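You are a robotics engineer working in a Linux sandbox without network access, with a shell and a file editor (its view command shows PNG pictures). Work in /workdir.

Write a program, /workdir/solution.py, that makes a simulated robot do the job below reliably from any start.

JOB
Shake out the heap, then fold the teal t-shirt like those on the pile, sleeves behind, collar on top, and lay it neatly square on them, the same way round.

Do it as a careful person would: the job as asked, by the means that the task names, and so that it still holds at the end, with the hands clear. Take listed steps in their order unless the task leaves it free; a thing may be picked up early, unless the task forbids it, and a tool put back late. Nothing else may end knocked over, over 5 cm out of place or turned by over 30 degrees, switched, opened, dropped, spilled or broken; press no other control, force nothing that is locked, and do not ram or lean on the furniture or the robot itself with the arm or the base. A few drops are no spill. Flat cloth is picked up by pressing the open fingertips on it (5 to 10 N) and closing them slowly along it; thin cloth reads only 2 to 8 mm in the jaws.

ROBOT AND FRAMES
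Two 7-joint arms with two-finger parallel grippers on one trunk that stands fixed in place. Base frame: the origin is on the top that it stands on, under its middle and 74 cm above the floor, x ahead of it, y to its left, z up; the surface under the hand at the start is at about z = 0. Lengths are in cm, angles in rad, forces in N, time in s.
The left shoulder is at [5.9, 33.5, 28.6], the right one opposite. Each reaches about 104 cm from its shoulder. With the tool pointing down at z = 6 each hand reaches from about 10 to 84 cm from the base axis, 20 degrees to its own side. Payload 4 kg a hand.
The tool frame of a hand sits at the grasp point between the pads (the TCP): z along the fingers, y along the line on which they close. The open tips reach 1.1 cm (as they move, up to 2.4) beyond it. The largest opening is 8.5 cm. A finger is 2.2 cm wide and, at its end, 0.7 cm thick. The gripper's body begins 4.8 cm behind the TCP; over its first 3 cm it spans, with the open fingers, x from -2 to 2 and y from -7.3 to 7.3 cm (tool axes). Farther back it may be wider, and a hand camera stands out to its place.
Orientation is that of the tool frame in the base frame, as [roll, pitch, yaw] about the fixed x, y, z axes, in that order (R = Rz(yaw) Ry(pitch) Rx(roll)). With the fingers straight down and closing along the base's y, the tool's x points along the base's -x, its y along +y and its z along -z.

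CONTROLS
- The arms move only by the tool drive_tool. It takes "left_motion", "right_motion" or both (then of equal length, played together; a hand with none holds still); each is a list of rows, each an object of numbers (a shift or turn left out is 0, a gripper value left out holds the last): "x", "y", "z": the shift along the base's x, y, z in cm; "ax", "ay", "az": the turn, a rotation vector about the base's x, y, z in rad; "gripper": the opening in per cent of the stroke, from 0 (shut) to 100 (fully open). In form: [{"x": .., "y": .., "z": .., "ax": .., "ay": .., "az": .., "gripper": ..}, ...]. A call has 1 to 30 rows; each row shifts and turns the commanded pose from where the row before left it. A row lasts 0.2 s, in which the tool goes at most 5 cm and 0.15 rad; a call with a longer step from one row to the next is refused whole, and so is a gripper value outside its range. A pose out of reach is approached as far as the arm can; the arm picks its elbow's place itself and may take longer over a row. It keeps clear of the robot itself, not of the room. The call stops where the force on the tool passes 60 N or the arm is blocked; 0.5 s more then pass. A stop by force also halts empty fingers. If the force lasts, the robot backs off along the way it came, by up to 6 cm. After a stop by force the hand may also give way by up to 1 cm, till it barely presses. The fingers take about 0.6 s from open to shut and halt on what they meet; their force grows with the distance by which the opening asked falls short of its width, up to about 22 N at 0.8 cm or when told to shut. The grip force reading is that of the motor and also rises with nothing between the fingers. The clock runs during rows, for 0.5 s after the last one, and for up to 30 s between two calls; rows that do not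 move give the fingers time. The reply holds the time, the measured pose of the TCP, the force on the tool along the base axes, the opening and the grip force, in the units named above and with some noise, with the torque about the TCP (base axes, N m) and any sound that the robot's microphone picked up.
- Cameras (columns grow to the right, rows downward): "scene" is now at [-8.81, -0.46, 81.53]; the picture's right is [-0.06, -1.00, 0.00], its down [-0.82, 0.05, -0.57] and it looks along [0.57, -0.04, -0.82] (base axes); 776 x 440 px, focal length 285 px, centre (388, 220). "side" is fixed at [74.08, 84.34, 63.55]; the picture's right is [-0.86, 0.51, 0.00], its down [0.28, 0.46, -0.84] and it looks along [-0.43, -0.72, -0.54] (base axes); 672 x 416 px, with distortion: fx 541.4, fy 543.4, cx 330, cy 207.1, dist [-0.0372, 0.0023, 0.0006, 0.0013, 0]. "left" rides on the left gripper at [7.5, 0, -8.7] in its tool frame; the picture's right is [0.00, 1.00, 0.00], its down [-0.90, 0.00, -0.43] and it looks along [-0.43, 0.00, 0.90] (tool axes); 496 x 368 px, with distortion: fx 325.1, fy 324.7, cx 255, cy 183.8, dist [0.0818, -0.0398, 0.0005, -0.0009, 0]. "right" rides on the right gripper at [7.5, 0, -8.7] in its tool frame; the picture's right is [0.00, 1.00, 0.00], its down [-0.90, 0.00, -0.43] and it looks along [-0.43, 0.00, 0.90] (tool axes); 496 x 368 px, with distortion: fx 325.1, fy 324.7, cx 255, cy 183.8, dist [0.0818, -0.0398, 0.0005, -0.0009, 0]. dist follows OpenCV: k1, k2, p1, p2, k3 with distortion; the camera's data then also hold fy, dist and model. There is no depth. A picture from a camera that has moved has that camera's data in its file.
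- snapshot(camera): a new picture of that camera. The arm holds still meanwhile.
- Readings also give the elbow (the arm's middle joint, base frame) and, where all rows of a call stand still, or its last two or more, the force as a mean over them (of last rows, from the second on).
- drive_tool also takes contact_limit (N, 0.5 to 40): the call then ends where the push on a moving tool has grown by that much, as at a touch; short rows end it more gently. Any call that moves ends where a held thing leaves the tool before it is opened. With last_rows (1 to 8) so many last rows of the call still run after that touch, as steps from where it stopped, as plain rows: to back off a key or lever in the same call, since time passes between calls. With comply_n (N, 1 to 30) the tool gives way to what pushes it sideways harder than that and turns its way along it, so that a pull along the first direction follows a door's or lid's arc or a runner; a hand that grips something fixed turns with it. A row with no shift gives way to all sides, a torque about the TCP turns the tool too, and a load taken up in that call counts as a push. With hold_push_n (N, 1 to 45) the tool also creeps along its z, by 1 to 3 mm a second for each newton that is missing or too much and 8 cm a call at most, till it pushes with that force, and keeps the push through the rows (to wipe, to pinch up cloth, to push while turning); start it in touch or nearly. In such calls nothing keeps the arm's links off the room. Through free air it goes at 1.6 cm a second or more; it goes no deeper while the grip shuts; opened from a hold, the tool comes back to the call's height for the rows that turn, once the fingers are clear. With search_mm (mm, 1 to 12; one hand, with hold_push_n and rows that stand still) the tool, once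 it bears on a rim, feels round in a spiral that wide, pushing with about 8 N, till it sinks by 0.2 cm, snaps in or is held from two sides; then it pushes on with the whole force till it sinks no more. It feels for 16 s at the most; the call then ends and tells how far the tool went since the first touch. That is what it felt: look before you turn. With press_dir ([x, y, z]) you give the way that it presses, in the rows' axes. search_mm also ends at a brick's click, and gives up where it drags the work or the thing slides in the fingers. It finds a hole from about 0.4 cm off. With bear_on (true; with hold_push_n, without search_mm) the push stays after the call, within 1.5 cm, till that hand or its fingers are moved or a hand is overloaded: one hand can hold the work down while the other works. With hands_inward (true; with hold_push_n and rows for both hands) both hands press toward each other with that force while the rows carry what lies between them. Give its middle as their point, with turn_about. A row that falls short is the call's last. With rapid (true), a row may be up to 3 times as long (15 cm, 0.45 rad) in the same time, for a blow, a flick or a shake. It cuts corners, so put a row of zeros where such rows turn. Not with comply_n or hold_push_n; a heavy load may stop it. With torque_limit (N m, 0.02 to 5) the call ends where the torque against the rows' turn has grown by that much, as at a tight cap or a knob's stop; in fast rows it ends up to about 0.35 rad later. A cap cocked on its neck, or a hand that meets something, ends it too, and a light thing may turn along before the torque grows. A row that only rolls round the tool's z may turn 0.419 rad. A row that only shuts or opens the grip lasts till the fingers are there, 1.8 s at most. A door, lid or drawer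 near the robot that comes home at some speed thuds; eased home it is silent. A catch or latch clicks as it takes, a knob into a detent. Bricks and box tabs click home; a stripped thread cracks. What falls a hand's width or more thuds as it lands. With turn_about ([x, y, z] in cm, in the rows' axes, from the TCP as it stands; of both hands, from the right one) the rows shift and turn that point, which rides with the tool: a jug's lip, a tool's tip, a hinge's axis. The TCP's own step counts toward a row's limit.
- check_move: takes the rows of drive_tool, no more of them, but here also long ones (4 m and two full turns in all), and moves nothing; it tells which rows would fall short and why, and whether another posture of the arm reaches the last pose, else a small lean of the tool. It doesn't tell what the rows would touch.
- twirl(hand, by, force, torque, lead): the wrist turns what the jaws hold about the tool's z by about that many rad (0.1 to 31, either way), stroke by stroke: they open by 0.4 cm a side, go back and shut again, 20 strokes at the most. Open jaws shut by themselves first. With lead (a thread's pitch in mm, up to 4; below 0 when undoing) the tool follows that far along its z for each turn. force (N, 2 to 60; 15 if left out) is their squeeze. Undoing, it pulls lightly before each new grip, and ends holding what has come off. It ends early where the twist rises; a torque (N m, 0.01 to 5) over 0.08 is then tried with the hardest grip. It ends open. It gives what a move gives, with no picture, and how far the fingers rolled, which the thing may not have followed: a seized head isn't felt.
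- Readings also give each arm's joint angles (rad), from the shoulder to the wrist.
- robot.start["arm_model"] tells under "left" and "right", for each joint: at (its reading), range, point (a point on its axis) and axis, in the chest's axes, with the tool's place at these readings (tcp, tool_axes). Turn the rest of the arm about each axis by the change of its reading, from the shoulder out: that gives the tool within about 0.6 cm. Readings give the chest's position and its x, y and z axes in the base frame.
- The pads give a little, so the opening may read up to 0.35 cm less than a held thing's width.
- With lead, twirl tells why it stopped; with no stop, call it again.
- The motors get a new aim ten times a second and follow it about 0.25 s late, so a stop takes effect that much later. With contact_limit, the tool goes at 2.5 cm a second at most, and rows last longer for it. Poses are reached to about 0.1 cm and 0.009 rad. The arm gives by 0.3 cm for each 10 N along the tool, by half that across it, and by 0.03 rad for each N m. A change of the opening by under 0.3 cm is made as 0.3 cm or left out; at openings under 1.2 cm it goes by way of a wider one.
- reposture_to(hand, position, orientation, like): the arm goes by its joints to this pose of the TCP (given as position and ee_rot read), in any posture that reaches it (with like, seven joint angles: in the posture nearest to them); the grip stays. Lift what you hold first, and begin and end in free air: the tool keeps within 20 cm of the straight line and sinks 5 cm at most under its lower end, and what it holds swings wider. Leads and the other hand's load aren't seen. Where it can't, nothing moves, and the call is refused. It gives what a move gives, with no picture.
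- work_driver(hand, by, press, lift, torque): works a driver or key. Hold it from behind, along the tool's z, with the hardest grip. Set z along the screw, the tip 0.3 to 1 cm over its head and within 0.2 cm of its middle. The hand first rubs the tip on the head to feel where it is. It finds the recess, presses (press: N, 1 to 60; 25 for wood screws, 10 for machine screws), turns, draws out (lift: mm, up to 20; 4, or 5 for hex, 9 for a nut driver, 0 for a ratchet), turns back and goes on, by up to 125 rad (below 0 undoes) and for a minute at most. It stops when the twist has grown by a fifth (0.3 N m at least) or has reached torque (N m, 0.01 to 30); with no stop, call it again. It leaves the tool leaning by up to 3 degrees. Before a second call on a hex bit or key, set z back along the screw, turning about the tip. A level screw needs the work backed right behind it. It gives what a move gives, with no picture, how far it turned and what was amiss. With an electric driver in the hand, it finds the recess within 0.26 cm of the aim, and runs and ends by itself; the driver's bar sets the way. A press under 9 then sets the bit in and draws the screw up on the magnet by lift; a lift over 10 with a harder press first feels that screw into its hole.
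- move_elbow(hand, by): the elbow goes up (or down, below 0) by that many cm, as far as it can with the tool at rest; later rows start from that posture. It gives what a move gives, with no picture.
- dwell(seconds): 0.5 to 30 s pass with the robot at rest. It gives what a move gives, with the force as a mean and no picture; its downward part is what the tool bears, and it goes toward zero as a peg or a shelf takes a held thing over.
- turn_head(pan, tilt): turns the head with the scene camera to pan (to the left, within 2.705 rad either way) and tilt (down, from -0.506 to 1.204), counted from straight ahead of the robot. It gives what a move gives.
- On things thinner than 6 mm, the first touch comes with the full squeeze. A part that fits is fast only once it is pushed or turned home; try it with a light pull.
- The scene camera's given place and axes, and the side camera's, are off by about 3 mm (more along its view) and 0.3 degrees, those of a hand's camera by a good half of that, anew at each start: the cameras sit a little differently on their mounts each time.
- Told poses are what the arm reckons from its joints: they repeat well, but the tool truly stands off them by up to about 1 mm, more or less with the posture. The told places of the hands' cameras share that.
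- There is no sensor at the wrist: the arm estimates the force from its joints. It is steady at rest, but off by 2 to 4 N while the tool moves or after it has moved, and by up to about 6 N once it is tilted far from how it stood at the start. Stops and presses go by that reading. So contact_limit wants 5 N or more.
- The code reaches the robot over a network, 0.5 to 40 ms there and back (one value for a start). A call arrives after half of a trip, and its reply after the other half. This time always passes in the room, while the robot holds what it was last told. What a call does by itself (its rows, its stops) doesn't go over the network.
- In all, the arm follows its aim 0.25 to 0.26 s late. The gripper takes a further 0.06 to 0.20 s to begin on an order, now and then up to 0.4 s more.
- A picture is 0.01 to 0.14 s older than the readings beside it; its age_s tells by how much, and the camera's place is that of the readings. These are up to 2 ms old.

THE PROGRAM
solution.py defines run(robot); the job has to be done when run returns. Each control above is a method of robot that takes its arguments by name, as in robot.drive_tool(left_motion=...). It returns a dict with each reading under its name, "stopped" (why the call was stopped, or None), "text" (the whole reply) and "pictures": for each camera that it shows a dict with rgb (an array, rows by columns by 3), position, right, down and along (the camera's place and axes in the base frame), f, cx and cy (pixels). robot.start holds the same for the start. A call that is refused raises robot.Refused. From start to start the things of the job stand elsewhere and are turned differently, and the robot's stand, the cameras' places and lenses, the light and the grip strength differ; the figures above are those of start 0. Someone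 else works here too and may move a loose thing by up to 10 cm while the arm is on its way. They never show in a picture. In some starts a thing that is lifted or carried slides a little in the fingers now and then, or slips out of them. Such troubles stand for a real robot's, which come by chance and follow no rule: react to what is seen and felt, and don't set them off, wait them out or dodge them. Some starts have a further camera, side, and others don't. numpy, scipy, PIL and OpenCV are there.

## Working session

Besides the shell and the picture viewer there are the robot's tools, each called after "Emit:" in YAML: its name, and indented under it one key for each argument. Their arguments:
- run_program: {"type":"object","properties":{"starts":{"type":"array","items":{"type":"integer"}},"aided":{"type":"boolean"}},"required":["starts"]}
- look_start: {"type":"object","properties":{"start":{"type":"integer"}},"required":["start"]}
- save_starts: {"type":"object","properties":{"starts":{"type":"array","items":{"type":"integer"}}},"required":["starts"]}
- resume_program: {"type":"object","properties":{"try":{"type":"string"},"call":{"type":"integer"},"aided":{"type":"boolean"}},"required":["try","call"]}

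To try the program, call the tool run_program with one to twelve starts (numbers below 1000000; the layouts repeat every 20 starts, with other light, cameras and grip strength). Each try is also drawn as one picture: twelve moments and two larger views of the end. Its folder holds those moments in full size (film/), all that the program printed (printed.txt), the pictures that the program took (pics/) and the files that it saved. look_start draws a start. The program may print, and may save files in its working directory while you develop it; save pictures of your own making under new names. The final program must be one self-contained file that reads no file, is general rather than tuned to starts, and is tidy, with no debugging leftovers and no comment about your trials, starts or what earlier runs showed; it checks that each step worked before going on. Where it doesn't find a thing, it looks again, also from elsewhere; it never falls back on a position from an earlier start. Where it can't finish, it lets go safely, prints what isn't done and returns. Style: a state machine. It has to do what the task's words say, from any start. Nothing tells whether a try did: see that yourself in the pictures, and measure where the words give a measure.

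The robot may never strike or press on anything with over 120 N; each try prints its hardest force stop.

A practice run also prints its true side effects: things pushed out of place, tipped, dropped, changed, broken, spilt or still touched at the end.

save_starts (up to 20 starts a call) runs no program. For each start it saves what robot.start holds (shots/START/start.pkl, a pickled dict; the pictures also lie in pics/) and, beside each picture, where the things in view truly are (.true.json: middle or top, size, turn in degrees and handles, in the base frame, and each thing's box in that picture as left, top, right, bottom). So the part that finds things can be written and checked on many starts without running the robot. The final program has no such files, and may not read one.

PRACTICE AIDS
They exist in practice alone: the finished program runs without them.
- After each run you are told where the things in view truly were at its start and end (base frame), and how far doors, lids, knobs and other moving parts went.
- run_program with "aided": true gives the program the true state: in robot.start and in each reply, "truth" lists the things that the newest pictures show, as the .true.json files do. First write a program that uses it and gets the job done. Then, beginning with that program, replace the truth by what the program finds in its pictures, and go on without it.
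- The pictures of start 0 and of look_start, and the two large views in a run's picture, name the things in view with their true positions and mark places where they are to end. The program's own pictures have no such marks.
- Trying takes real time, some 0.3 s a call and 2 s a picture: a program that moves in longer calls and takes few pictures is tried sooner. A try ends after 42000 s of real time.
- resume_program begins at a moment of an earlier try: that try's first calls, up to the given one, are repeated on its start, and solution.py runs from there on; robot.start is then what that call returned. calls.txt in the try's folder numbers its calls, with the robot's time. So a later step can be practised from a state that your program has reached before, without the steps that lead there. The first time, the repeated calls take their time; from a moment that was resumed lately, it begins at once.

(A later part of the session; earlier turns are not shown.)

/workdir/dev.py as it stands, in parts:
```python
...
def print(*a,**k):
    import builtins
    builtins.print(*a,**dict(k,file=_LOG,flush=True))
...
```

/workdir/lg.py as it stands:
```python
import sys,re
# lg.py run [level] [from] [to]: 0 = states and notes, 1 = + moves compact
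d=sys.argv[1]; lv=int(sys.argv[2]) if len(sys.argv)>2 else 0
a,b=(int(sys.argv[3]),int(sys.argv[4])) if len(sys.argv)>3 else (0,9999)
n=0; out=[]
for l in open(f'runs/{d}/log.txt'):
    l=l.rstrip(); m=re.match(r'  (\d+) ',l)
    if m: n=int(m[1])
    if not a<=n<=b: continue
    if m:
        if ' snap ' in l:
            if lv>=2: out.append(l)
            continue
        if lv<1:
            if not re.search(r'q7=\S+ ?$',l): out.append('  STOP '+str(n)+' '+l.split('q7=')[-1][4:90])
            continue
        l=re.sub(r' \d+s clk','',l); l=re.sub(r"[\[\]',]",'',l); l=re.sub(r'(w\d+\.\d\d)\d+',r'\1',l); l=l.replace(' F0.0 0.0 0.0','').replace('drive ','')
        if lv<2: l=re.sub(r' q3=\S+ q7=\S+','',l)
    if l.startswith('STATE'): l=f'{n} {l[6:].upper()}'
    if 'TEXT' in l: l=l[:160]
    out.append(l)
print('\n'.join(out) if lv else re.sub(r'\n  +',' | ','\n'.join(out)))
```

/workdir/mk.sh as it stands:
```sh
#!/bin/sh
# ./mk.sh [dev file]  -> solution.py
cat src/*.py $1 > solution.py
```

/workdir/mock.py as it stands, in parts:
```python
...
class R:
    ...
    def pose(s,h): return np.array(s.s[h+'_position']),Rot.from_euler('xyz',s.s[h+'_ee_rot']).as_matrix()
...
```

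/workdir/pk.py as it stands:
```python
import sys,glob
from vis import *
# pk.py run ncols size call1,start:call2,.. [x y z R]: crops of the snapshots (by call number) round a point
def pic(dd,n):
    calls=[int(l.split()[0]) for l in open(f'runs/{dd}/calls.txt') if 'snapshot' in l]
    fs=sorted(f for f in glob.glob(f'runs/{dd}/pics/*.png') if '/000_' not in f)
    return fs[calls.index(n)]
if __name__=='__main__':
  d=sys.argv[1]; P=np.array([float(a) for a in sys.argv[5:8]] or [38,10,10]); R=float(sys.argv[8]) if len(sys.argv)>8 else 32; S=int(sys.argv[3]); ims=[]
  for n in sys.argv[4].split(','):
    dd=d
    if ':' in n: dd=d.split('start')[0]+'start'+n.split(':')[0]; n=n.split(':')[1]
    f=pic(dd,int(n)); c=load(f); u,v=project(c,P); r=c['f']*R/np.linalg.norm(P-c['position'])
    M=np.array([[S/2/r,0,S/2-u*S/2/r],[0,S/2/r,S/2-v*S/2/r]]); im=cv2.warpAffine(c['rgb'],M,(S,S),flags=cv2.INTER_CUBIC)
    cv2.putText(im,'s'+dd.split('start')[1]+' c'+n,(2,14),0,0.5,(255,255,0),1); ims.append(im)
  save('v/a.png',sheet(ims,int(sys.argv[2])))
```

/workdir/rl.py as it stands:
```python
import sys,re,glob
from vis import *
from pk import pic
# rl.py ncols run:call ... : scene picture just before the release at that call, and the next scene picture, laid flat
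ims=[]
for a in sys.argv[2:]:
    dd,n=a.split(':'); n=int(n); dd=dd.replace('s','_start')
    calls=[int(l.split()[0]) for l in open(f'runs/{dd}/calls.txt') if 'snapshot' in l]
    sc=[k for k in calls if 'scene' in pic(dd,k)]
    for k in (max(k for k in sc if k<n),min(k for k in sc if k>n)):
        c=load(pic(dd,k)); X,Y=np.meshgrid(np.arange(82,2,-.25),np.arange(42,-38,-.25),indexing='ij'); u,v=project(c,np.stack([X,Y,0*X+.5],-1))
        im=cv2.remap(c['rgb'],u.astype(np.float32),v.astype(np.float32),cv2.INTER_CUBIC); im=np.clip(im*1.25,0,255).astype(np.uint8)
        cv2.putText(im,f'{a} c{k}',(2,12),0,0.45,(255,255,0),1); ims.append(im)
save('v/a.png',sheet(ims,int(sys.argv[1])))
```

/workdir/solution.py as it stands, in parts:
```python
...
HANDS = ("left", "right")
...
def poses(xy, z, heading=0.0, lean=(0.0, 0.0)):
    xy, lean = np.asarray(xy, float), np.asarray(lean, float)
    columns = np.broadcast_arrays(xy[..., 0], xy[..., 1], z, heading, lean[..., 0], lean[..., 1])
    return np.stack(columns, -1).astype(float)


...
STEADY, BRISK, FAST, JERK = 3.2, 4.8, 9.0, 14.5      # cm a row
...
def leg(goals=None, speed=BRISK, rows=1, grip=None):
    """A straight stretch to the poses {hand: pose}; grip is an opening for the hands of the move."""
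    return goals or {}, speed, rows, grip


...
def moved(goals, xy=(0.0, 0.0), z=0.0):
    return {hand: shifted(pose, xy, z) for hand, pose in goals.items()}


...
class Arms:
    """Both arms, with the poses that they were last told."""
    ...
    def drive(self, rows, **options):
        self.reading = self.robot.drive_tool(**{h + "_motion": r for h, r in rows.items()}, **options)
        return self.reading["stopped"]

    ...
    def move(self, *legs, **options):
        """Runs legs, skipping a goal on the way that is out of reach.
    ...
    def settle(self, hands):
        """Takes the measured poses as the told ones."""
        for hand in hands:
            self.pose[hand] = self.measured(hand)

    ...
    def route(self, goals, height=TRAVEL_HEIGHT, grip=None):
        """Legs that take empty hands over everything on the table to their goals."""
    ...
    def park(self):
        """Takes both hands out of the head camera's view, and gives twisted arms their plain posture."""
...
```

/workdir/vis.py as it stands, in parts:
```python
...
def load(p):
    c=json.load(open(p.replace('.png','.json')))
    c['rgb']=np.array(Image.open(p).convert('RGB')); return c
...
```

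View /workdir/v/a.png

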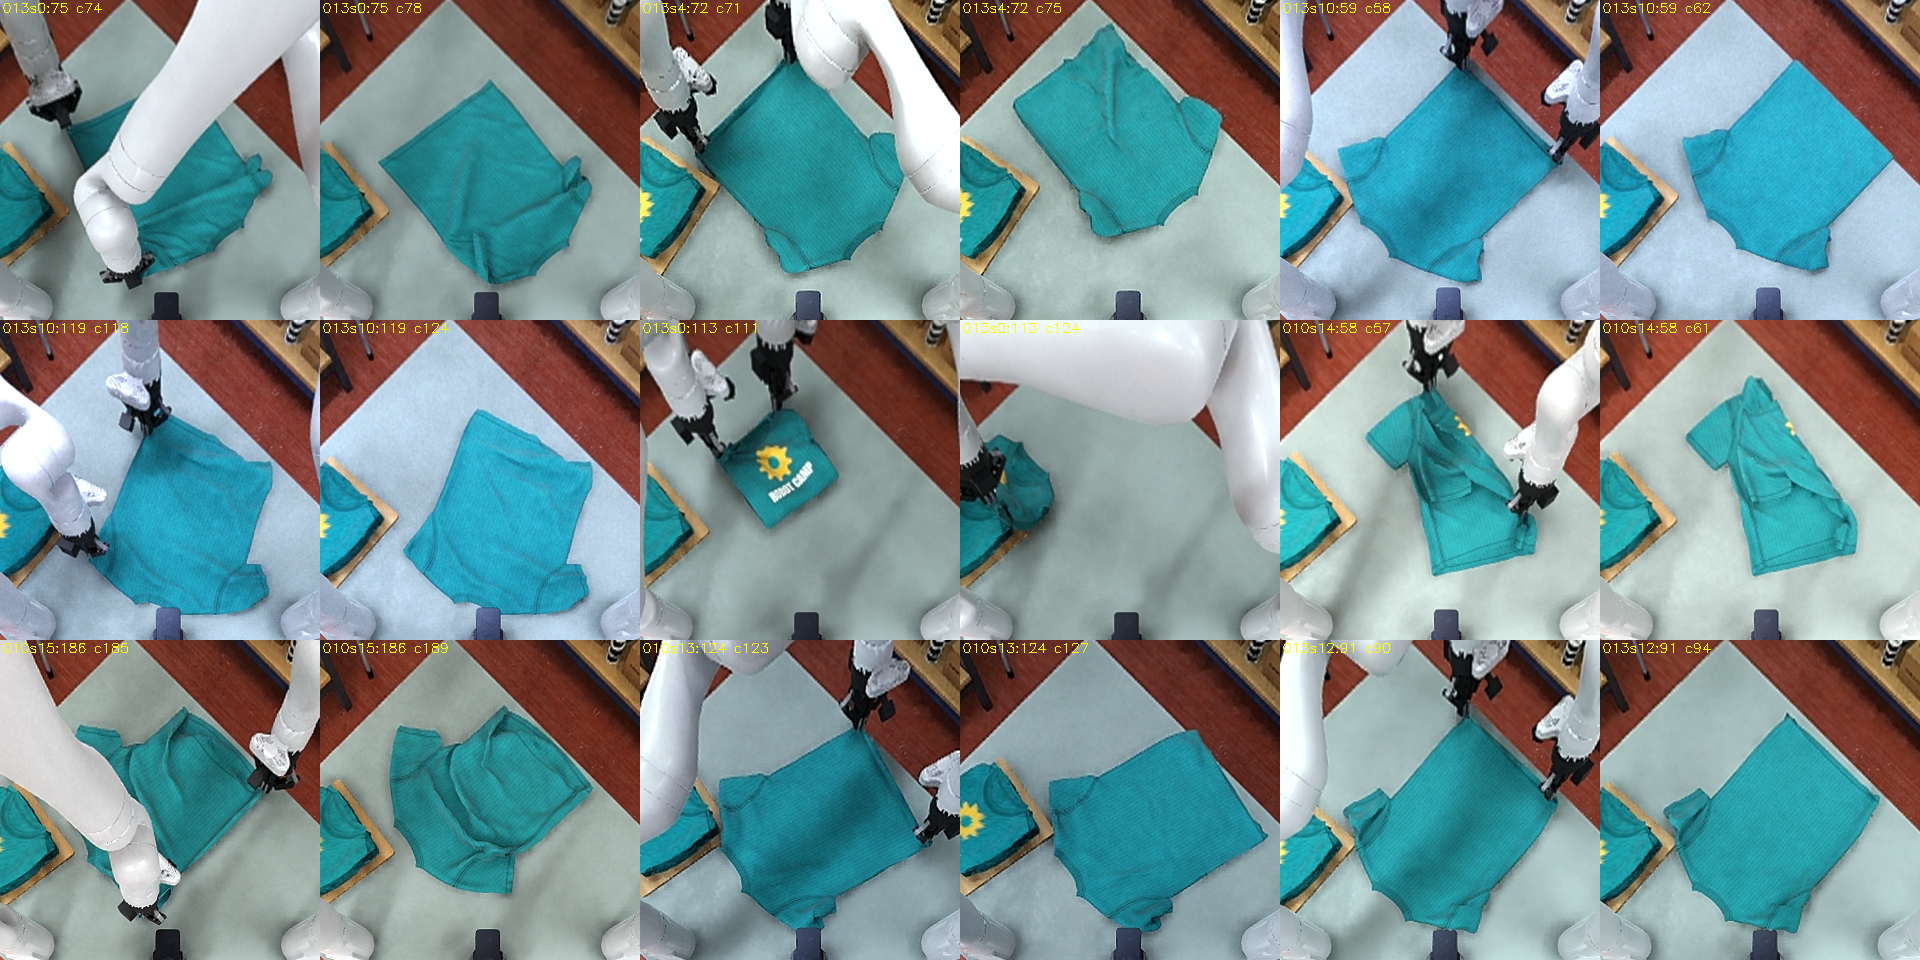

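```bash
cd /workdir && cat > t14.py <<'E'
import re,glob,sys,numpy as np,collections
R=collections.defaultdict(list); P=[]
for d in sorted(glob.glob(f'runs/{sys.argv[1]}_start*')):
    st=None; t=c=0; prev=None
    for l in open(d+'/log.txt'):
        if l.startswith('STATE'): st=l.split()[1]; k=0
        m=re.match(r'  (\d+) (\d+)s clk (\S+) (\w+) (\d+) (\[.*?\]) l\[',l)
        if m:
            dt,dc=int(m[2])-t,float(m[3])-c; t,c=int(m[2]),float(m[3])
            kind='repos' if m[4]=='repos' else 'pinch' if 'hold_p' in m[6] or (m[5]=='6' and prev=='1') else 'taut' if 'contac' in m[6] else 'move'
            R[(st if kind=='move' else '',kind)].append((dt,dc)); prev=m[5]
            if kind=='pinch' and m[5]!='1': P.append((m[5],round(dc,1)))
tot=sum(np.sum(v,0)[0] for v in R.values())
for k,v in sorted(R.items(),key=lambda x:-np.sum(x[1],0)[0]): s=np.sum(v,0); print(k,len(v),f'{100*s[0]/tot:.0f}% sim {s[1]/len(v):.1f} s/call, {s[0]/max(s[1],.1):.0f} real/sim')
for n in set(p[0] for p in P): print(n,sorted(p[1] for p in P if p[0]==n))
E
python3 t14.py 013; for a in "4 11 25" "8 23 48" "12 110 118" "7 36 43" "7 138 146" "10 124 153"; do set -- $a; echo == $1; python3 lg.py 013_start$1 1 $2 $3 | sed -E 's/sides .*frame/ /; s/fits \[[^]]*\]//g' | grep -E 'hold_p|^[0-9a-z]|6  l|flat|ease|TEXT|^  [0-9]+ [0-9.]+ 1[0-9] rapid' | cut -c1-150 | head -14; done
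```

```text
('', 'pinch') 144 43% sim 6.4 s/call, 41 real/sim
('shake', 'move') 121 16% sim 3.9 s/call, 30 real/sim
('stretch', 'move') 91 10% sim 2.9 s/call, 33 real/sim
('smooth', 'move') 73 8% sim 3.1 s/call, 32 real/sim
('spread', 'move') 49 6% sim 3.3 s/call, 30 real/sim
('', 'taut') 35 4% sim 2.7 s/call, 39 real/sim
('fold_first_side', 'move') 38 3% sim 2.9 s/call, 20 real/sim
('stack', 'move') 32 3% sim 3.1 s/call, 22 real/sim
('inspect', 'move') 120 2% sim 2.9 s/call, 6 real/sim
('fold_second_side', 'move') 29 2% sim 2.9 s/call, 18 real/sim
('fold_half', 'move') 26 2% sim 3.4 s/call, 15 real/sim
('let_go', 'move') 21 1% sim 1.7 s/call, 23 real/sim
('survey', 'move') 48 1% sim 2.4 s/call, 4 real/sim
('', 'repos') 24 0% sim 4.9 s/call, 3 real/sim
('check_stack', 'move') 10 0% sim 4.1 s/call, 3 real/sim
7 [2.1, 2.1, 2.3, 2.9, 3.0, 3.2, 3.5, 3.5, 3.5, 3.5, 3.5, 3.7, 3.9, 4.1, 4.1, 4.2, 4.3, 4.5, 4.5, 4.7, 4.7, 4.9, 7.5, 7.5, 7.6, 7.7, 7.7, 7.9, 7.9, 7.9, 7.9, 7.9, 7.9, 7.9, 8.0, 8.1, 8.1, 8.1, 8.2, 8.2, 8.3, 8.3, 8.3, 8.4, 8.4, 8.4, 8.6, 8.7, 8.7, 8.9, 9.2, 9.3, 9.4, 9.5, 10.7, 10.9, 11.9, 12.0, 12.2, 12.3, 12.3]
6 [2.1, 2.2, 2.2, 2.3, 2.4, 2.5, 2.8, 6.7, 7.0, 7.0, 7.1, 7.1, 7.2, 7.3, 7.3, 7.7, 7.7, 7.9, 8.7, 11.5, 11.7, 11.7, 11.7, 11.7, 11.7, 12.5, 12.5, 16.1, 16.1, 16.1, 16.3, 16.3, 16.3, 16.3, 16.5, 16.5, 16.9, 17.1, 17.3, 20.9, 21.0, 21.7]
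== 4
  11 22.2 12 rapid l41.9 43.9 30.4 w4.72 F-1.8 2.5 1.3 r28.0 7.9 4.1 w4.72 F0.0 0.0 -0.4
  12 23.0 1 hold_p press_ l41.9 43.9 30.4 w4.72 F-1.8 2.5 1.2 r27.9 7.9 3.7 w4.72 F0.0 -0.8 -0.1
  13 29.7 6  l41.9 43.9 30.4 w4.72 F-1.8 2.4 1.4 r27.9 7.9 4.0 w0.0 F0.1 -0.4 -0.2
shake: the right hand holds no cloth
13 LET_GO
14 INSPECT
17 SHAKE
  18 37.7 10 rapid l49.1 6.6 4.0 w4.72 F-0.9 0.0 0.3 r42.0 -44.0 30.4 w4.72 F0.2 1.1 0.8
  19 38.4 1 hold_p press_ l49.0 6.6 3.8 w4.72 F-1.4 -0.6 -1.2 r42.0 -44.0 30.3 w4.72 F0.2 1.0 0.7
  20 40.6 6  l49.0 6.6 4.0 w0.0 F-2.1 1.8 -4.3 r42.0 -44.0 30.4 w4.72 F0.3 1.0 0.7
shake: the left hand holds no cloth
20 LET_GO
21 INSPECT
24 SHAKE
== 8
23 SHAKE
  25 52.4 7 hold_p press_ l50.8 22.2 2.6 w0.0 F-2.2 0.0 7.1 r41.9 -44.1 30.2 w4.73 F0.7 1.1 -1.5
shake: the left hand holds no cloth
25 LET_GO
26 INSPECT
29 SHAKE
  30 62.5 12 rapid l16.4 -2.9 3.7 w4.73 F-0.4 1.4 1.4 r42.0 -44.0 30.4 w4.73 F1.2 0.8 -0.9
  31 71.7 7 hold_p press_ l16.4 -3.1 2.7 w0.36 F-2.2 -1.1 6.2 r42.0 -44.0 30.4 w4.73 F0.8 0.9 -0.8
  32 77.9 16 rapid l64.7 22.0 61.0 w0.36 F-2.1 1.8 3.7 r42.0 -44.0 30.4 w4.73 F1.0 0.9 -0.6
  35 81.2 13 rapid l16.8 -6.9 3.3 w0.36 F0.2 -1.1 0.4 r42.0 -44.0 30.4 w4.73 F0.9 0.9 -0.7
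38 INSPECT
41 SHAKE
  43 90.7 7 hold_p press_ l50.8 19.5 2.8 w0.0 F-1.0 0.8 1.8 r42.0 -44.0 30.4 w4.73 F0.8 1.1 -0.6
shake: the left hand holds no cloth
== 12
110 FOLD_HALF
  ease -0.4
  113 204.2 12 rapid l24.4 18.9 3.1 w3.64 F-0.6 0.5 -0.3 r12.8 6.8 2.9 w3.64 F1.1 -0.7 0.3
  114 211.8 7 hold_p press_ l24.5 18.8 3.0 w0.0 F-1.0 -0.3 6.7 r12.9 6.8 2.8 w0.2 F0.9 -2.0 6.9
fold_half: the left hand holds no cloth
114 LET_GO
115 INSPECT
118 SHAKE
== 7
36 STRETCH
  hang ease 4.2
  37 79.6 11 rapid l51.5 19.9 3.7 w4.28 F-0.3 0.8 2.2 r33.8 -21.7 3.8 w4.28 F-0.4 1.3 -0.8
  38 80.3 1 hold_p press_ l51.5 19.9 3.6 w4.28 F0.1 1.0 2.7 r33.8 -21.7 3.6 w4.28 F-0.8 -1.7 -0.6
  39 91.8 6  l51.5 19.9 3.8 w0.32 F1.0 -0.8 2.1 r33.8 -21.7 3.8 w0.0 F-2.4 0.2 -0.9
stretch: the right hand holds no cloth
39 LET_GO
40 INSPECT
43 SHAKE
== 7
  ease -4.2
  140 303.0 15 rapid l41.3 -24.9 18.1 w3.6 F-5.5 13.7 -4.9 r46.4 -33.1 26.3 w3.52 F6.0 -13.4 5.5
      TEXT ['right hand out of reach, approached as far as the arm can: row 9 (row 9: the arm would meet the other arm; short by 4.5 cm and 0.105 rad)
      TEXT ['right hand out of reach, approached as far as the arm can: row 1 (row 1: the arm would meet the other arm; short by 7.1 cm and 0.14 rad)'
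      TEXT ['left hand out of reach, approached as far as the arm can: row 1 (row 1: the arm would meet the other arm; short by 0.7 cm and 0.0 rad)', 
fold_half: an arm fell short of its goal
142 LET_GO
142 INSPECT
== 10
  flat? False w 33.8 hem 4.1 [44.3, 44.0, 45.3, 44.5] cr 1.7 m [-0.2, -0.3, -2.9, 4.3, 9.6]
124 FOLD_FIRST_SIDE
  ease -1.2
  127 221.9 11 rapid l24.7 19.8 3.0 w3.55 F-0.2 0.3 0.1 r58.4 2.4 3.0 w3.63 F1.0 0.9 -0.3
  128 229.4 7 hold_p press_ l24.8 19.7 2.8 w0.35 F-1.0 0.3 8.5 r58.5 2.5 2.6 w0.27 F1.0 -0.7 7.1
      TEXT ["left hand out of reach, approached as far as the arm can: row 3 (row 3: the arm would meet the robot's body; short by 2.7 cm and 0.0 rad)
      TEXT ["left hand out of reach, approached as far as the arm can: row 1 (row 1: the arm would meet the robot's body; short by 3.5 cm and 0.0 rad)
      TEXT ["left hand out of reach, approached as far as the arm can: row 1 (row 1: the arm would meet the robot's body; short by 3.6 cm and 0.0 rad)
      TEXT ["left hand out of reach, approached as far as the arm can: row 1 (row 1: the arm would meet the robot's body; short by 2.7 cm and 0.0 rad)
fold_first_side: an arm fell short of its goal
132 LET_GO
  137 238.2 16 rapid l22.2 13.8 10.7 w0.31 F-0.4 1.6 -0.4 r42.1 -43.9 30.3 w5.15 F1.1 1.2 1.2
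      TEXT ["left hand out of reach, approached as far as the arm can: row 1 (row 1: the arm would meet the robot's body; short by 4.8 cm and 0.0 rad)
  138 239.0 15 rapid l24.2 13.8 14.6 w0.31 F0.1 0.4 -1.2 r42.1 -43.9 30.3 w5.15 F1.2 1.2 1.2
```

```bash
cd /workdir && cat > exp2.py <<'E'

def run(robot):
    arms=Arms(robot); log=open('log.txt','w')
    def L(*a): print(*a,file=log,flush=True)
    key=round(robot.start['left_position'][0]*10)
    arms.park()
    G={'left':poses((57,24),0,0.3),'right':poses((36,-27),0,0.3)}
    o=44.
    def closing(f,n=4,tail=2): return [dict(f(i),gripper=float(max(o*(1-i/n),0))) for i in range(1,n+1+tail)]
    Z=[{'z':0.0}]
    V=[('zero1',Z),('zero3',Z*3),('zero6',Z*6),
       ('now',Z+closing(lambda i:{'x':0.01*(-1)**i})),
       ('pure4',Z+closing(lambda i:{},4,0)),
       ('pure2',Z+closing(lambda i:{},2,0)),
       ('x.1',Z+closing(lambda i:{'x':0.1*(-1)**i})),
       ('x.25',Z+closing(lambda i:{'x':0.25*(-1)**i})),
       ('x.06same',Z+closing(lambda i:{'x':0.06})),
       ('az.02',Z+closing(lambda i:{'az':0.02*(-1)**i})),
       ('x.1nog',Z+[{'x':0.1*(-1)**i,**({'gripper':float(max(o*(1-i/4),0))} if i<=4 else {})} for i in range(1,7)]),
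       ]
    part=KEYS.index(key)
    V=V[:3]*(part==0)+V[3:][part::4]*4
    for name,rows in V:
        arms.move(*arms.route(moved(G,z=4.7),height=4.0,grip=o)[-1:] if arms.pose['left'][2]<10 else arms.route(moved(G,z=4.7),grip=o),leg(moved(G,z=4.7),FAST,grip=o),leg(moved(G,z=0.7),2.1))
        c=arms.reading['clock']; z0=[arms.reading[h+'_position'][2] for h in HANDS]
        arms.drive({h:rows for h in HANDS},hold_push_n=7.0,press_dir=[0,0,-1]); r=arms.reading
        L(name,round(r['clock']-c,1),z0,[(r[h+'_position'][2],r[h+'_grip_width'],r[h+'_force'][2]) for h in HANDS],[l[:150] for l in r['text'].split('\n') if l and not l.startswith(('clock','left_','right_','chest','head'))])
        arms.settle(HANDS)
E
python3 - <<'E'
import pickle
K=[round(pickle.load(open(f'/workdir/shots/{i}/start.pkl','rb'))['left_position'][0]*10) for i in (0,1,2,3)]
print(K); open('/workdir/exp2.py','a').write(f'KEYS={K}\n')
E
./mk.sh exp2.py && python3 -m py_compile solution.py
```

```text
[479, 382, 509, 479]
```

Emit:
run_program:
  starts: [0,1,2,3]
  aided: true

```text
start 0: the program ran to its end; ended at 71 s after 23 calls; force stops 0; side effects: none; picture: runs/014_start0/film.png
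truly, at the start (base frame, cm): teal t-shirt middle [35.9, 5.6, 3.5], its own corners (two of the hem, then the upper outer ends) [[30.0, 0.2, 0.2], [34.0, 6.9, 0.1], [44.1, -0.2, 0.1], [26.5, 6.5, 0.4]], the middle of its top edge [46.1, 8.3, 0.2], 17% lying open; folded teal t-shirt middle [29.4, 42.2, 3.9], turned -138.0 degrees; folded teal t-shirt middle [29.3, 41.3, 1.8], turned -139.0 degrees; shirt board middle [28.9, 42.2, 0.4], turned -139.0 degrees
truly, at the end (base frame, cm): teal t-shirt middle [35.9, 5.6, 3.5], its own corners (two of the hem, then the upper outer ends) [[30.0, 0.2, 0.2], [34.0, 6.9, 0.1], [44.1, -0.2, 0.1], [26.5, 6.5, 0.4]], the middle of its top edge [46.1, 8.3, 0.2], 17% lying open; fin kit board middle [59.5, 7.9, -17.6], turned -135.0 degrees; folded teal t-shirt middle [29.3, 41.3, 1.8], turned -139.0 degrees; folded teal t-shirt middle [29.4, 42.2, 3.9], turned -138.0 degrees; shirt board middle [28.9, 42.2, 0.4], turned -139.0 degrees

start 1: the program ran to its end; ended at 57 s after 18 calls; force stops 0; side effects: none; picture: runs/014_start1/film.png
truly, at the start (base frame, cm): teal t-shirt middle [36.2, 2.9, 3.5], its own corners (two of the hem, then the upper outer ends) [[42.2, 8.3, 0.2], [38.1, 1.6, 0.1], [28.0, 8.7, 0.1], [45.6, 2.0, 0.4]], the middle of its top edge [26.0, 0.2, 0.2], 17% lying open; folded teal t-shirt middle [29.7, 41.0, 3.9], turned -137.0 degrees; folded teal t-shirt middle [29.7, 40.1, 1.8], turned -139.0 degrees; shirt board middle [29.2, 41.0, 0.4], turned -138.0 degrees
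truly, at the end (base frame, cm): teal t-shirt middle [36.2, 2.9, 3.5], its own corners (two of the hem, then the upper outer ends) [[42.2, 8.3, 0.2], [38.1, 1.6, 0.1], [28.0, 8.7, 0.1], [45.6, 2.0, 0.4]], the middle of its top edge [26.0, 0.2, 0.2], 17% lying open; folded teal t-shirt middle [29.7, 40.1, 1.8], turned -139.0 degrees; folded teal t-shirt middle [29.7, 41.0, 3.9], turned -137.0 degrees; shirt board middle [29.2, 41.0, 0.4], turned -138.0 degrees

start 2: the program ran to its end; ended at 33 s after 17 calls; force stops 0; side effects: none; picture: runs/014_start2/film.png
truly, at the start (base frame, cm): teal t-shirt middle [35.9, 5.6, 3.5], its own corners (two of the hem, then the upper outer ends) [[30.0, 0.2, 0.2], [34.0, 6.9, 0.1], [44.1, -0.2, 0.1], [26.5, 6.5, 0.4]], the middle of its top edge [46.1, 8.3, 0.2], 17% lying open; folded teal t-shirt middle [29.0, 41.2, 3.9], turned -122.0 degrees; folded teal t-shirt middle [29.9, 40.8, 1.8], turned -124.0 degrees; shirt board middle [28.5, 41.1, 0.4], turned -123.0 degrees
truly, at the end (base frame, cm): teal t-shirt middle [35.9, 5.6, 3.5], its own corners (two of the hem, then the upper outer ends) [[30.0, 0.2, 0.2], [34.0, 6.9, 0.1], [44.1, -0.2, 0.1], [26.5, 6.5, 0.4]], the middle of its top edge [46.1, 8.3, 0.2], 17% lying open; spare gear board middle [42.3, 32.4, -18.1], turned -135.0 degrees; folded teal t-shirt middle [29.9, 40.8, 1.8], turned -124.0 degrees; folded teal t-shirt middle [29.0, 41.2, 3.9], turned -122.0 degrees; shirt board middle [28.5, 41.1, 0.4], turned -123.0 degrees

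start 3: the program ran to its end; ended at 59 s after 24 calls; force stops 0; side effects: none; picture: runs/014_start3/film.png
truly, at the start (base frame, cm): teal t-shirt middle [34.5, 4.4, 3.7], its own corners (two of the hem, then the upper outer ends) [[28.8, 8.3, 0.2], [34.1, 7.3, 0.2], [43.0, -2.7, 0.1], [29.0, 0.9, 0.5]], the middle of its top edge [36.6, 1.5, 5.7], 17% lying open; folded teal t-shirt middle [29.0, 39.8, 3.9], turned -142.0 degrees; folded teal t-shirt middle [28.7, 38.7, 1.8], turned -143.0 degrees; shirt board middle [28.5, 39.9, 0.4], turned -142.0 degrees
truly, at the end (base frame, cm): teal t-shirt middle [34.5, 4.4, 3.7], its own corners (two of the hem, then the upper outer ends) [[28.8, 8.3, 0.2], [34.1, 7.3, 0.2], [43.0, -2.7, 0.1], [29.0, 0.9, 0.5]], the middle of its top edge [36.6, 1.5, 5.7], 17% lying open; folded teal t-shirt middle [28.7, 38.7, 1.8], turned -143.0 degrees; folded teal t-shirt middle [29.0, 39.8, 3.9], turned -142.0 degrees; shirt board middle [28.5, 39.9, 0.4], turned -142.0 degrees
```

```bash
cd /workdir; for i in 0 1 2 3; do cut -c1-230 runs/014_start$i/log.txt; done
```

```text
zero1 0.7 [3.07, 3.14] [(2.77, 3.81, 0.2), (2.83, 3.75, -0.3)] ["left joints allow a turn about the tool's z of: [4.363, -3.316]", "right joints allow a turn about the tool's z of: [4.538, -4.189]"]
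zero3 1.1 [3.16, 3.14] [(2.26, 3.81, 2.5), (2.47, 3.75, 0.4)] ["left joints allow a turn about the tool's z of: [4.363, -3.316]", "right joints allow a turn about the tool's z of: [4.538, -4.189]"]
zero6 1.7 [3.1, 3.11] [(2.27, 3.81, 6.9), (2.28, 3.81, 9.4)] ["left joints allow a turn about the tool's z of: [4.363, -3.316]", "right joints allow a turn about the tool's z of: [4.538, -4.189]"]
now 2.1 [2.81, 2.83] [(2.39, 0.0, 8.2), (2.41, 0.0, 7.9)] ["left joints allow a turn about the tool's z of: [4.363, -3.316]", "right joints allow a turn about the tool's z of: [4.538, -4.189]"]
x.25 2.0 [2.71, 2.69] [(2.37, 0.0, 8.2), (2.41, 0.0, 8.0)] ["left joints allow a turn about the tool's z of: [4.363, -3.316]", "right joints allow a turn about the tool's z of: [4.538, -4.189]"]
now 16.6 [2.68, 2.77] [(2.4, 0.03, 6.6), (2.39, 0.0, 5.7)] ["left joints allow a turn about the tool's z of: [4.363, -3.316]", "right joints allow a turn about the tool's z of: [4.538, -4.189]"]
x.25 1.9 [2.6, 2.86] [(2.41, 0.0, 10.4), (2.4, 0.0, 7.6)] ["left joints allow a turn about the tool's z of: [4.363, -3.316]", "right joints allow a turn about the tool's z of: [4.538, -4.189]"]
now 7.3 [2.58, 2.76] [(2.37, 0.0, 7.3), (2.37, 0.0, 7.9)] ["left joints allow a turn about the tool's z of: [4.363, -3.316]", "right joints allow a turn about the tool's z of: [4.538, -4.189]"]
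x.25 1.9 [2.75, 2.87] [(2.41, 0.0, 10.1), (2.39, 0.0, 8.6)] ["left joints allow a turn about the tool's z of: [4.363, -3.316]", "right joints allow a turn about the tool's z of: [4.538, -4.189]"]
now 13.2 [2.67, 2.8] [(2.4, 0.0, 5.8), (2.37, 0.0, 6.6)] ["left joints allow a turn about the tool's z of: [4.363, -3.316]", "right joints allow a turn about the tool's z of: [4.538, -4.189]"]
x.25 1.9 [2.66, 2.87] [(2.39, 0.0, 7.8), (2.39, 0.0, 7.0)] ["left joints allow a turn about the tool's z of: [4.363, -3.316]", "right joints allow a turn about the tool's z of: [4.538, -4.189]"]
pure4 6.9 [3.09, 3.13] [(2.36, 0.0, 7.3), (2.39, 0.0, 7.9)] ["left joints allow a turn about the tool's z of: [4.363, -3.316]", "right joints allow a turn about the tool's z of: [4.538, -4.189]"]
x.06same 2.1 [2.73, 2.82] [(2.34, 0.0, 8.9), (2.4, 0.0, 6.5)] ["left joints allow a turn about the tool's z of: [4.363, -3.316]", "right joints allow a turn about the tool's z of: [4.538, -4.189]"]
pure4 7.0 [2.69, 2.84] [(2.37, 0.04, 7.1), (2.4, 0.0, 7.0)] ["left joints allow a turn about the tool's z of: [4.363, -3.316]", "right joints allow a turn about the tool's z of: [4.538, -4.189]"]
x.06same 2.1 [2.7, 2.89] [(2.37, 0.0, 6.9), (2.39, 0.0, 11.0)] ["left joints allow a turn about the tool's z of: [4.363, -3.316]", "right joints allow a turn about the tool's z of: [4.538, -4.189]"]
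pure4 6.9 [2.75, 2.72] [(2.38, 0.0, 6.7), (2.38, 0.0, 9.3)] ["left joints allow a turn about the tool's z of: [4.363, -3.316]", "right joints allow a turn about the tool's z of: [4.538, -4.189]"]
x.06same 2.1 [2.73, 2.75] [(2.36, 0.0, 8.3), (2.4, 0.0, 6.3)] ["left joints allow a turn about the tool's z of: [4.363, -3.316]", "right joints allow a turn about the tool's z of: [4.538, -4.189]"]
pure4 6.9 [2.69, 2.95] [(2.35, 0.0, 8.0), (2.39, 0.0, 7.3)] ["left joints allow a turn about the tool's z of: [4.363, -3.316]", "right joints allow a turn about the tool's z of: [4.538, -4.189]"]
x.06same 2.7 [2.7, 2.84] [(2.37, 0.0, 6.9), (2.4, 0.0, 8.7)] ["left joints allow a turn about the tool's z of: [4.363, -3.316]", "right joints allow a turn about the tool's z of: [4.538, -4.189]"]
pure2 1.9 [3.09, 3.04] [(2.38, 0.0, 2.1), (2.64, 0.0, 2.2)] ["left joints allow a turn about the tool's z of: [4.363, -3.316]", "right joints allow a turn about the tool's z of: [4.538, -4.189]"]
az.02 1.9 [2.93, 3.06] [(2.4, 0.0, 7.8), (2.73, 0.0, 2.0)] ["left joints allow a turn about the tool's z of: [4.363, -3.316]", "right joints allow a turn about the tool's z of: [4.538, -4.189]"]
pure2 2.3 [2.69, 3.07] [(2.39, 0.0, 6.7), (2.61, 0.0, 1.7)] ["left joints allow a turn about the tool's z of: [4.363, -3.316]", "right joints allow a turn about the tool's z of: [4.538, -4.189]"]
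az.02 1.9 [2.74, 3.06] [(2.39, 0.0, 9.4), (2.75, 0.0, 4.4)] ["left joints allow a turn about the tool's z of: [4.363, -3.316]", "right joints allow a turn about the tool's z of: [4.538, -4.189]"]
pure2 1.8 [2.47, 3.08] [(2.38, 0.0, 5.8), (2.73, 0.0, 1.9)] ["left joints allow a turn about the tool's z of: [4.363, -3.316]", "right joints allow a turn about the tool's z of: [4.538, -4.189]"]
az.02 2.0 [2.81, 3.04] [(2.4, 0.0, 8.2), (2.76, 0.0, 2.9)] ["left joints allow a turn about the tool's z of: [4.363, -3.316]", "right joints allow a turn about the tool's z of: [4.538, -4.189]"]
pure2 1.9 [2.58, 2.97] [(2.39, 0.0, 6.8), (2.58, 0.0, 3.2)] ["left joints allow a turn about the tool's z of: [4.363, -3.316]", "right joints allow a turn about the tool's z of: [4.538, -4.189]"]
az.02 1.9 [2.62, 3.03] [(2.37, 0.0, 8.0), (2.74, 0.0, 1.8)] ["left joints allow a turn about the tool's z of: [4.363, -3.316]", "right joints allow a turn about the tool's z of: [4.538, -4.189]"]
zero1 0.7 [3.07, 3.07] [(2.83, 3.76, 0.5), (2.82, 3.76, 0.9)] ["left joints allow a turn about the tool's z of: [4.363, -3.316]", "right joints allow a turn about the tool's z of: [4.538, -4.189]"]
zero3 1.1 [3.08, 3.07] [(2.43, 3.76, 1.2), (2.31, 3.76, 1.2)] ["left joints allow a turn about the tool's z of: [4.363, -3.316]", "right joints allow a turn about the tool's z of: [4.538, -4.189]"]
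zero6 1.7 [3.09, 3.09] [(2.24, 3.8, 8.1), (2.28, 3.8, 7.5)] ["left joints allow a turn about the tool's z of: [4.363, -3.316]", "right joints allow a turn about the tool's z of: [4.538, -4.189]"]
now 9.0 [2.69, 2.88] [(2.37, 0.0, 7.1), (2.38, 0.0, 7.0)] ["left joints allow a turn about the tool's z of: [4.363, -3.316]", "right joints allow a turn about the tool's z of: [4.538, -4.189]"]
x.25 2.0 [2.71, 2.89] [(2.39, 0.0, 9.3), (2.55, 0.0, 3.3)] ["left joints allow a turn about the tool's z of: [4.363, -3.316]", "right joints allow a turn about the tool's z of: [4.538, -4.189]"]
now 3.5 [2.73, 3.03] [(2.37, 0.0, 6.8), (2.39, 0.0, 8.6)] ["left joints allow a turn about the tool's z of: [4.363, -3.316]", "right joints allow a turn about the tool's z of: [4.538, -4.189]"]
x.25 1.9 [2.63, 2.8] [(2.37, 0.0, 8.8), (2.48, 0.0, 1.3)] ["left joints allow a turn about the tool's z of: [4.363, -3.316]", "right joints allow a turn about the tool's z of: [4.538, -4.189]"]
now 2.1 [2.62, 3.04] [(2.37, 0.0, 6.2), (2.37, 0.0, 8.4)] ["left joints allow a turn about the tool's z of: [4.363, -3.316]", "right joints allow a turn about the tool's z of: [4.538, -4.189]"]
x.25 2.0 [2.69, 2.8] [(2.36, 0.0, 7.2), (2.38, 0.0, 8.7)] ["left joints allow a turn about the tool's z of: [4.363, -3.316]", "right joints allow a turn about the tool's z of: [4.538, -4.189]"]
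now 7.8 [2.8, 2.82] [(2.37, 0.0, 7.1), (2.4, 0.0, 8.3)] ["left joints allow a turn about the tool's z of: [4.363, -3.316]", "right joints allow a turn about the tool's z of: [4.538, -4.189]"]
x.25 1.9 [2.69, 2.92] [(2.38, 0.0, 9.9), (2.38, 0.0, 6.7)] ["left joints allow a turn about the tool's z of: [4.363, -3.316]", "right joints allow a turn about the tool's z of: [4.538, -4.189]"]
```

```bash
cd /workdir
for i in 1 11 12 5 7; do echo == $i; grep -E '^STATE (fold|stack|check)|  sides|  pile' runs/013_start$i/log.txt | sed -E 's/STATE //; s/ frame.*//; s/,//g' | paste -sd' ' | sed 's/ fold_/\n/g; s/ stack/\nstack/' | cut -c1-200; done; python3 fs.py 013 12,7,2,10 5.2 fold_first_side,fold_second_side,fold_half 6
```

```text
== 1
  pile [29.6 41.3] collar -50.5 [22.7 20.3] top 4.3 emblem [-2.6 0.6]
first_side   sides [16.9 17.0 17.2 17.3 17.3 22.8 21.6] [-17.4 -17.1 -17.3 -17.4 -17.2 -19.2 -21.0] ends [[-0.8 -1.0 -1.3 -1.6 -2.0] [44.8 46.8 44.9 46.0 43.3]]
second_side   sides [10.9 11.0 11.0 10.9 10.6 10.4 10.3] [-17.1 -17.0 -17.2 -17.2 -17.2 -19.2 -21.0] ends [[-1.0 -1.2 -1.5 -2.2 -2.5] [44.8 46.4 44.9 46.0 43.6]]
half   sides [9.6 9.8 9.9 9.9 9.7 9.6 9.4] [-9.7 -9.9 -9.7 -9.7 -9.8 -9.6 -9.4] ends [[-2.4 -2.6 -2.6 -3.1 -3.2] [44.5 46.1 44.4 44.9 42.3]]
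stack   sides [10.4 10.4 10.1 0.0 0.0 0.0 0.0] [-9.7 -11.4 -9.8 0.0 0.0 0.0 0.0] ends [[-5.9 -6.1 -4.8 -5.2 -3.3] [18.7 18.9 19.1 19.0 19.0]] check_stack
== 11
  pile [29.5 40.3] collar -55.0 [22.9 20.5] top 4.4 emblem [-2.7 0.6]
first_side   sides [17.8 17.5 17.4 17.6 17.8 21.2 23.9] [-17.3 -17.6 -17.5 -17.5 -17.4 -21.2 -21.5] ends [[-0.3 -0.3 -0.4 -0.8 -1.0] [44.4 45.2 45.0 46.5 45.4]]
second_side   sides [11.6 11.5 11.2 11.1 11.0 10.7 10.4] [-16.4 -16.7 -16.8 -16.8 -16.8 -20.8 -21.0] ends [[-0.8 -1.0 -1.4 -2.2 -2.5] [44.0 45.1 44.8 45.6 45.3]]
half   sides [9.9 10.1 10.1 10.1 9.9 9.7 9.4] [-9.4 -10.1 -10.1 -10.1 -9.9 -9.5 -9.5] ends [[-1.4 -1.8 -1.6 -2.3 -2.5] [44.4 45.5 44.8 46.4 45.1]]
stack   sides [0.0 0.0 0.0 0.0 10.4 10.2 10.0] [0.0 0.0 0.0 0.0 -10.1 -10.2 -9.9] ends [[22.2 22.2 22.1 22.3 22.5] [45.4 45.9 45.8 46.7 45.4]] check_stack
== 12
  pile [29.3 39.7] collar -44.0 [22.7 20.6] top 4.2 emblem [-2.7 0.6]
first_side   sides [16.6 17.0 17.0 17.2 21.7 24.2 21.3] [-15.9 -17.1 -17.1 -16.9 -16.7 -17.7 -19.9] ends [[-1.8 -2.0 -2.4 -2.8 -3.1] [44.4 45.7 44.8 45.7 44.3]]
second_side   sides [10.9 11.1 11.1 11.1 11.0 11.2 11.4] [-15.4 -16.5 -16.4 -16.4 -16.4 -18.1 -19.4] ends [[-2.3 -2.4 -2.8 -3.9 -4.0] [43.7 44.8 44.3 45.1 43.8]]
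half   sides [9.9 10.1 10.1 10.1 9.9 9.7 9.9] [-9.9 -10.1 -10.1 -9.9 -9.9 -10.0 -9.6] ends [[-3.0 -2.8 -3.0 -3.6 -3.7] [44.1 45.7 44.3 44.9 43.8]]
== 5
  pile [27.7 41.2] collar -45.0 [23.2 20.8] top 3.7 emblem [-2.7 0.5]
first_side   sides [17.2 17.2 17.5 17.4 17.2 19.4 22.0] [-17.1 -17.1 -17.4 -17.6 -17.7 -22.1 -19.9] ends [[-0.7 -0.7 -0.7 -0.6 -0.6] [45.6 46.8 45.5 45.2 44.3]]
second_side   sides [12.3 11.9 12.2 12.1 12.2 11.5 11.2] [-16.2 -16.6 -17.2 -17.4 -17.5 -22.0 -19.7] ends [[-0.6 -0.5 -0.7 -0.8 -0.9] [45.2 46.8 45.7 46.6 44.7]]
half   sides [11.6 11.0 11.4 11.6 11.7 11.2 10.6] [-10.5 -11.2 -11.4 -11.6 -11.8 -11.3 -10.4] ends [[-1.5 -1.2 -0.8 -0.8 -1.0] [45.3 47.3 45.5 46.6 44.6]]
stack   sides [11.2 11.0 11.6 12.1 0.0 0.0 0.0] [-10.6 -11.3 -11.6 -11.6 0.0 0.0 0.0] ends [[-3.1 -5.2 -3.8 -3.5 -3.0] [20.2 20.6 20.9 20.5 20.4]] check_stack
== 7
  pile [30.3 38.4] collar -50.0 [22.8 20.5] top 4.2 emblem [-2.7 0.6]
first_side   sides [16.7 17.3 17.4 17.3 22.0 26.7 22.2] [-17.3 -17.3 -17.4 -17.5 -17.5 -19.9 -22.1] ends [[-1.3 -1.4 -1.3 -1.4 -1.3] [45.1 46.3 45.0 46.0 44.3]]
second_side   sides [10.5 10.9 10.9 10.9 10.7 10.8 10.7] [-17.5 -17.4 -17.5 -17.5 -17.7 -19.9 -22.3] ends [[-1.0 -1.0 -1.0 -1.0 -1.3] [45.3 46.6 45.2 46.2 44.3]]
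half   sides [9.9 10.5 10.5 10.5 10.2 10.2 10.2] [-10.1 -10.3 -10.4 -10.4 -10.3 -10.3 -10.1] ends [[-2.0 -1.4 -1.1 -1.3 -1.3] [45.3 46.6 45.1 45.6 44.2]]
9
```

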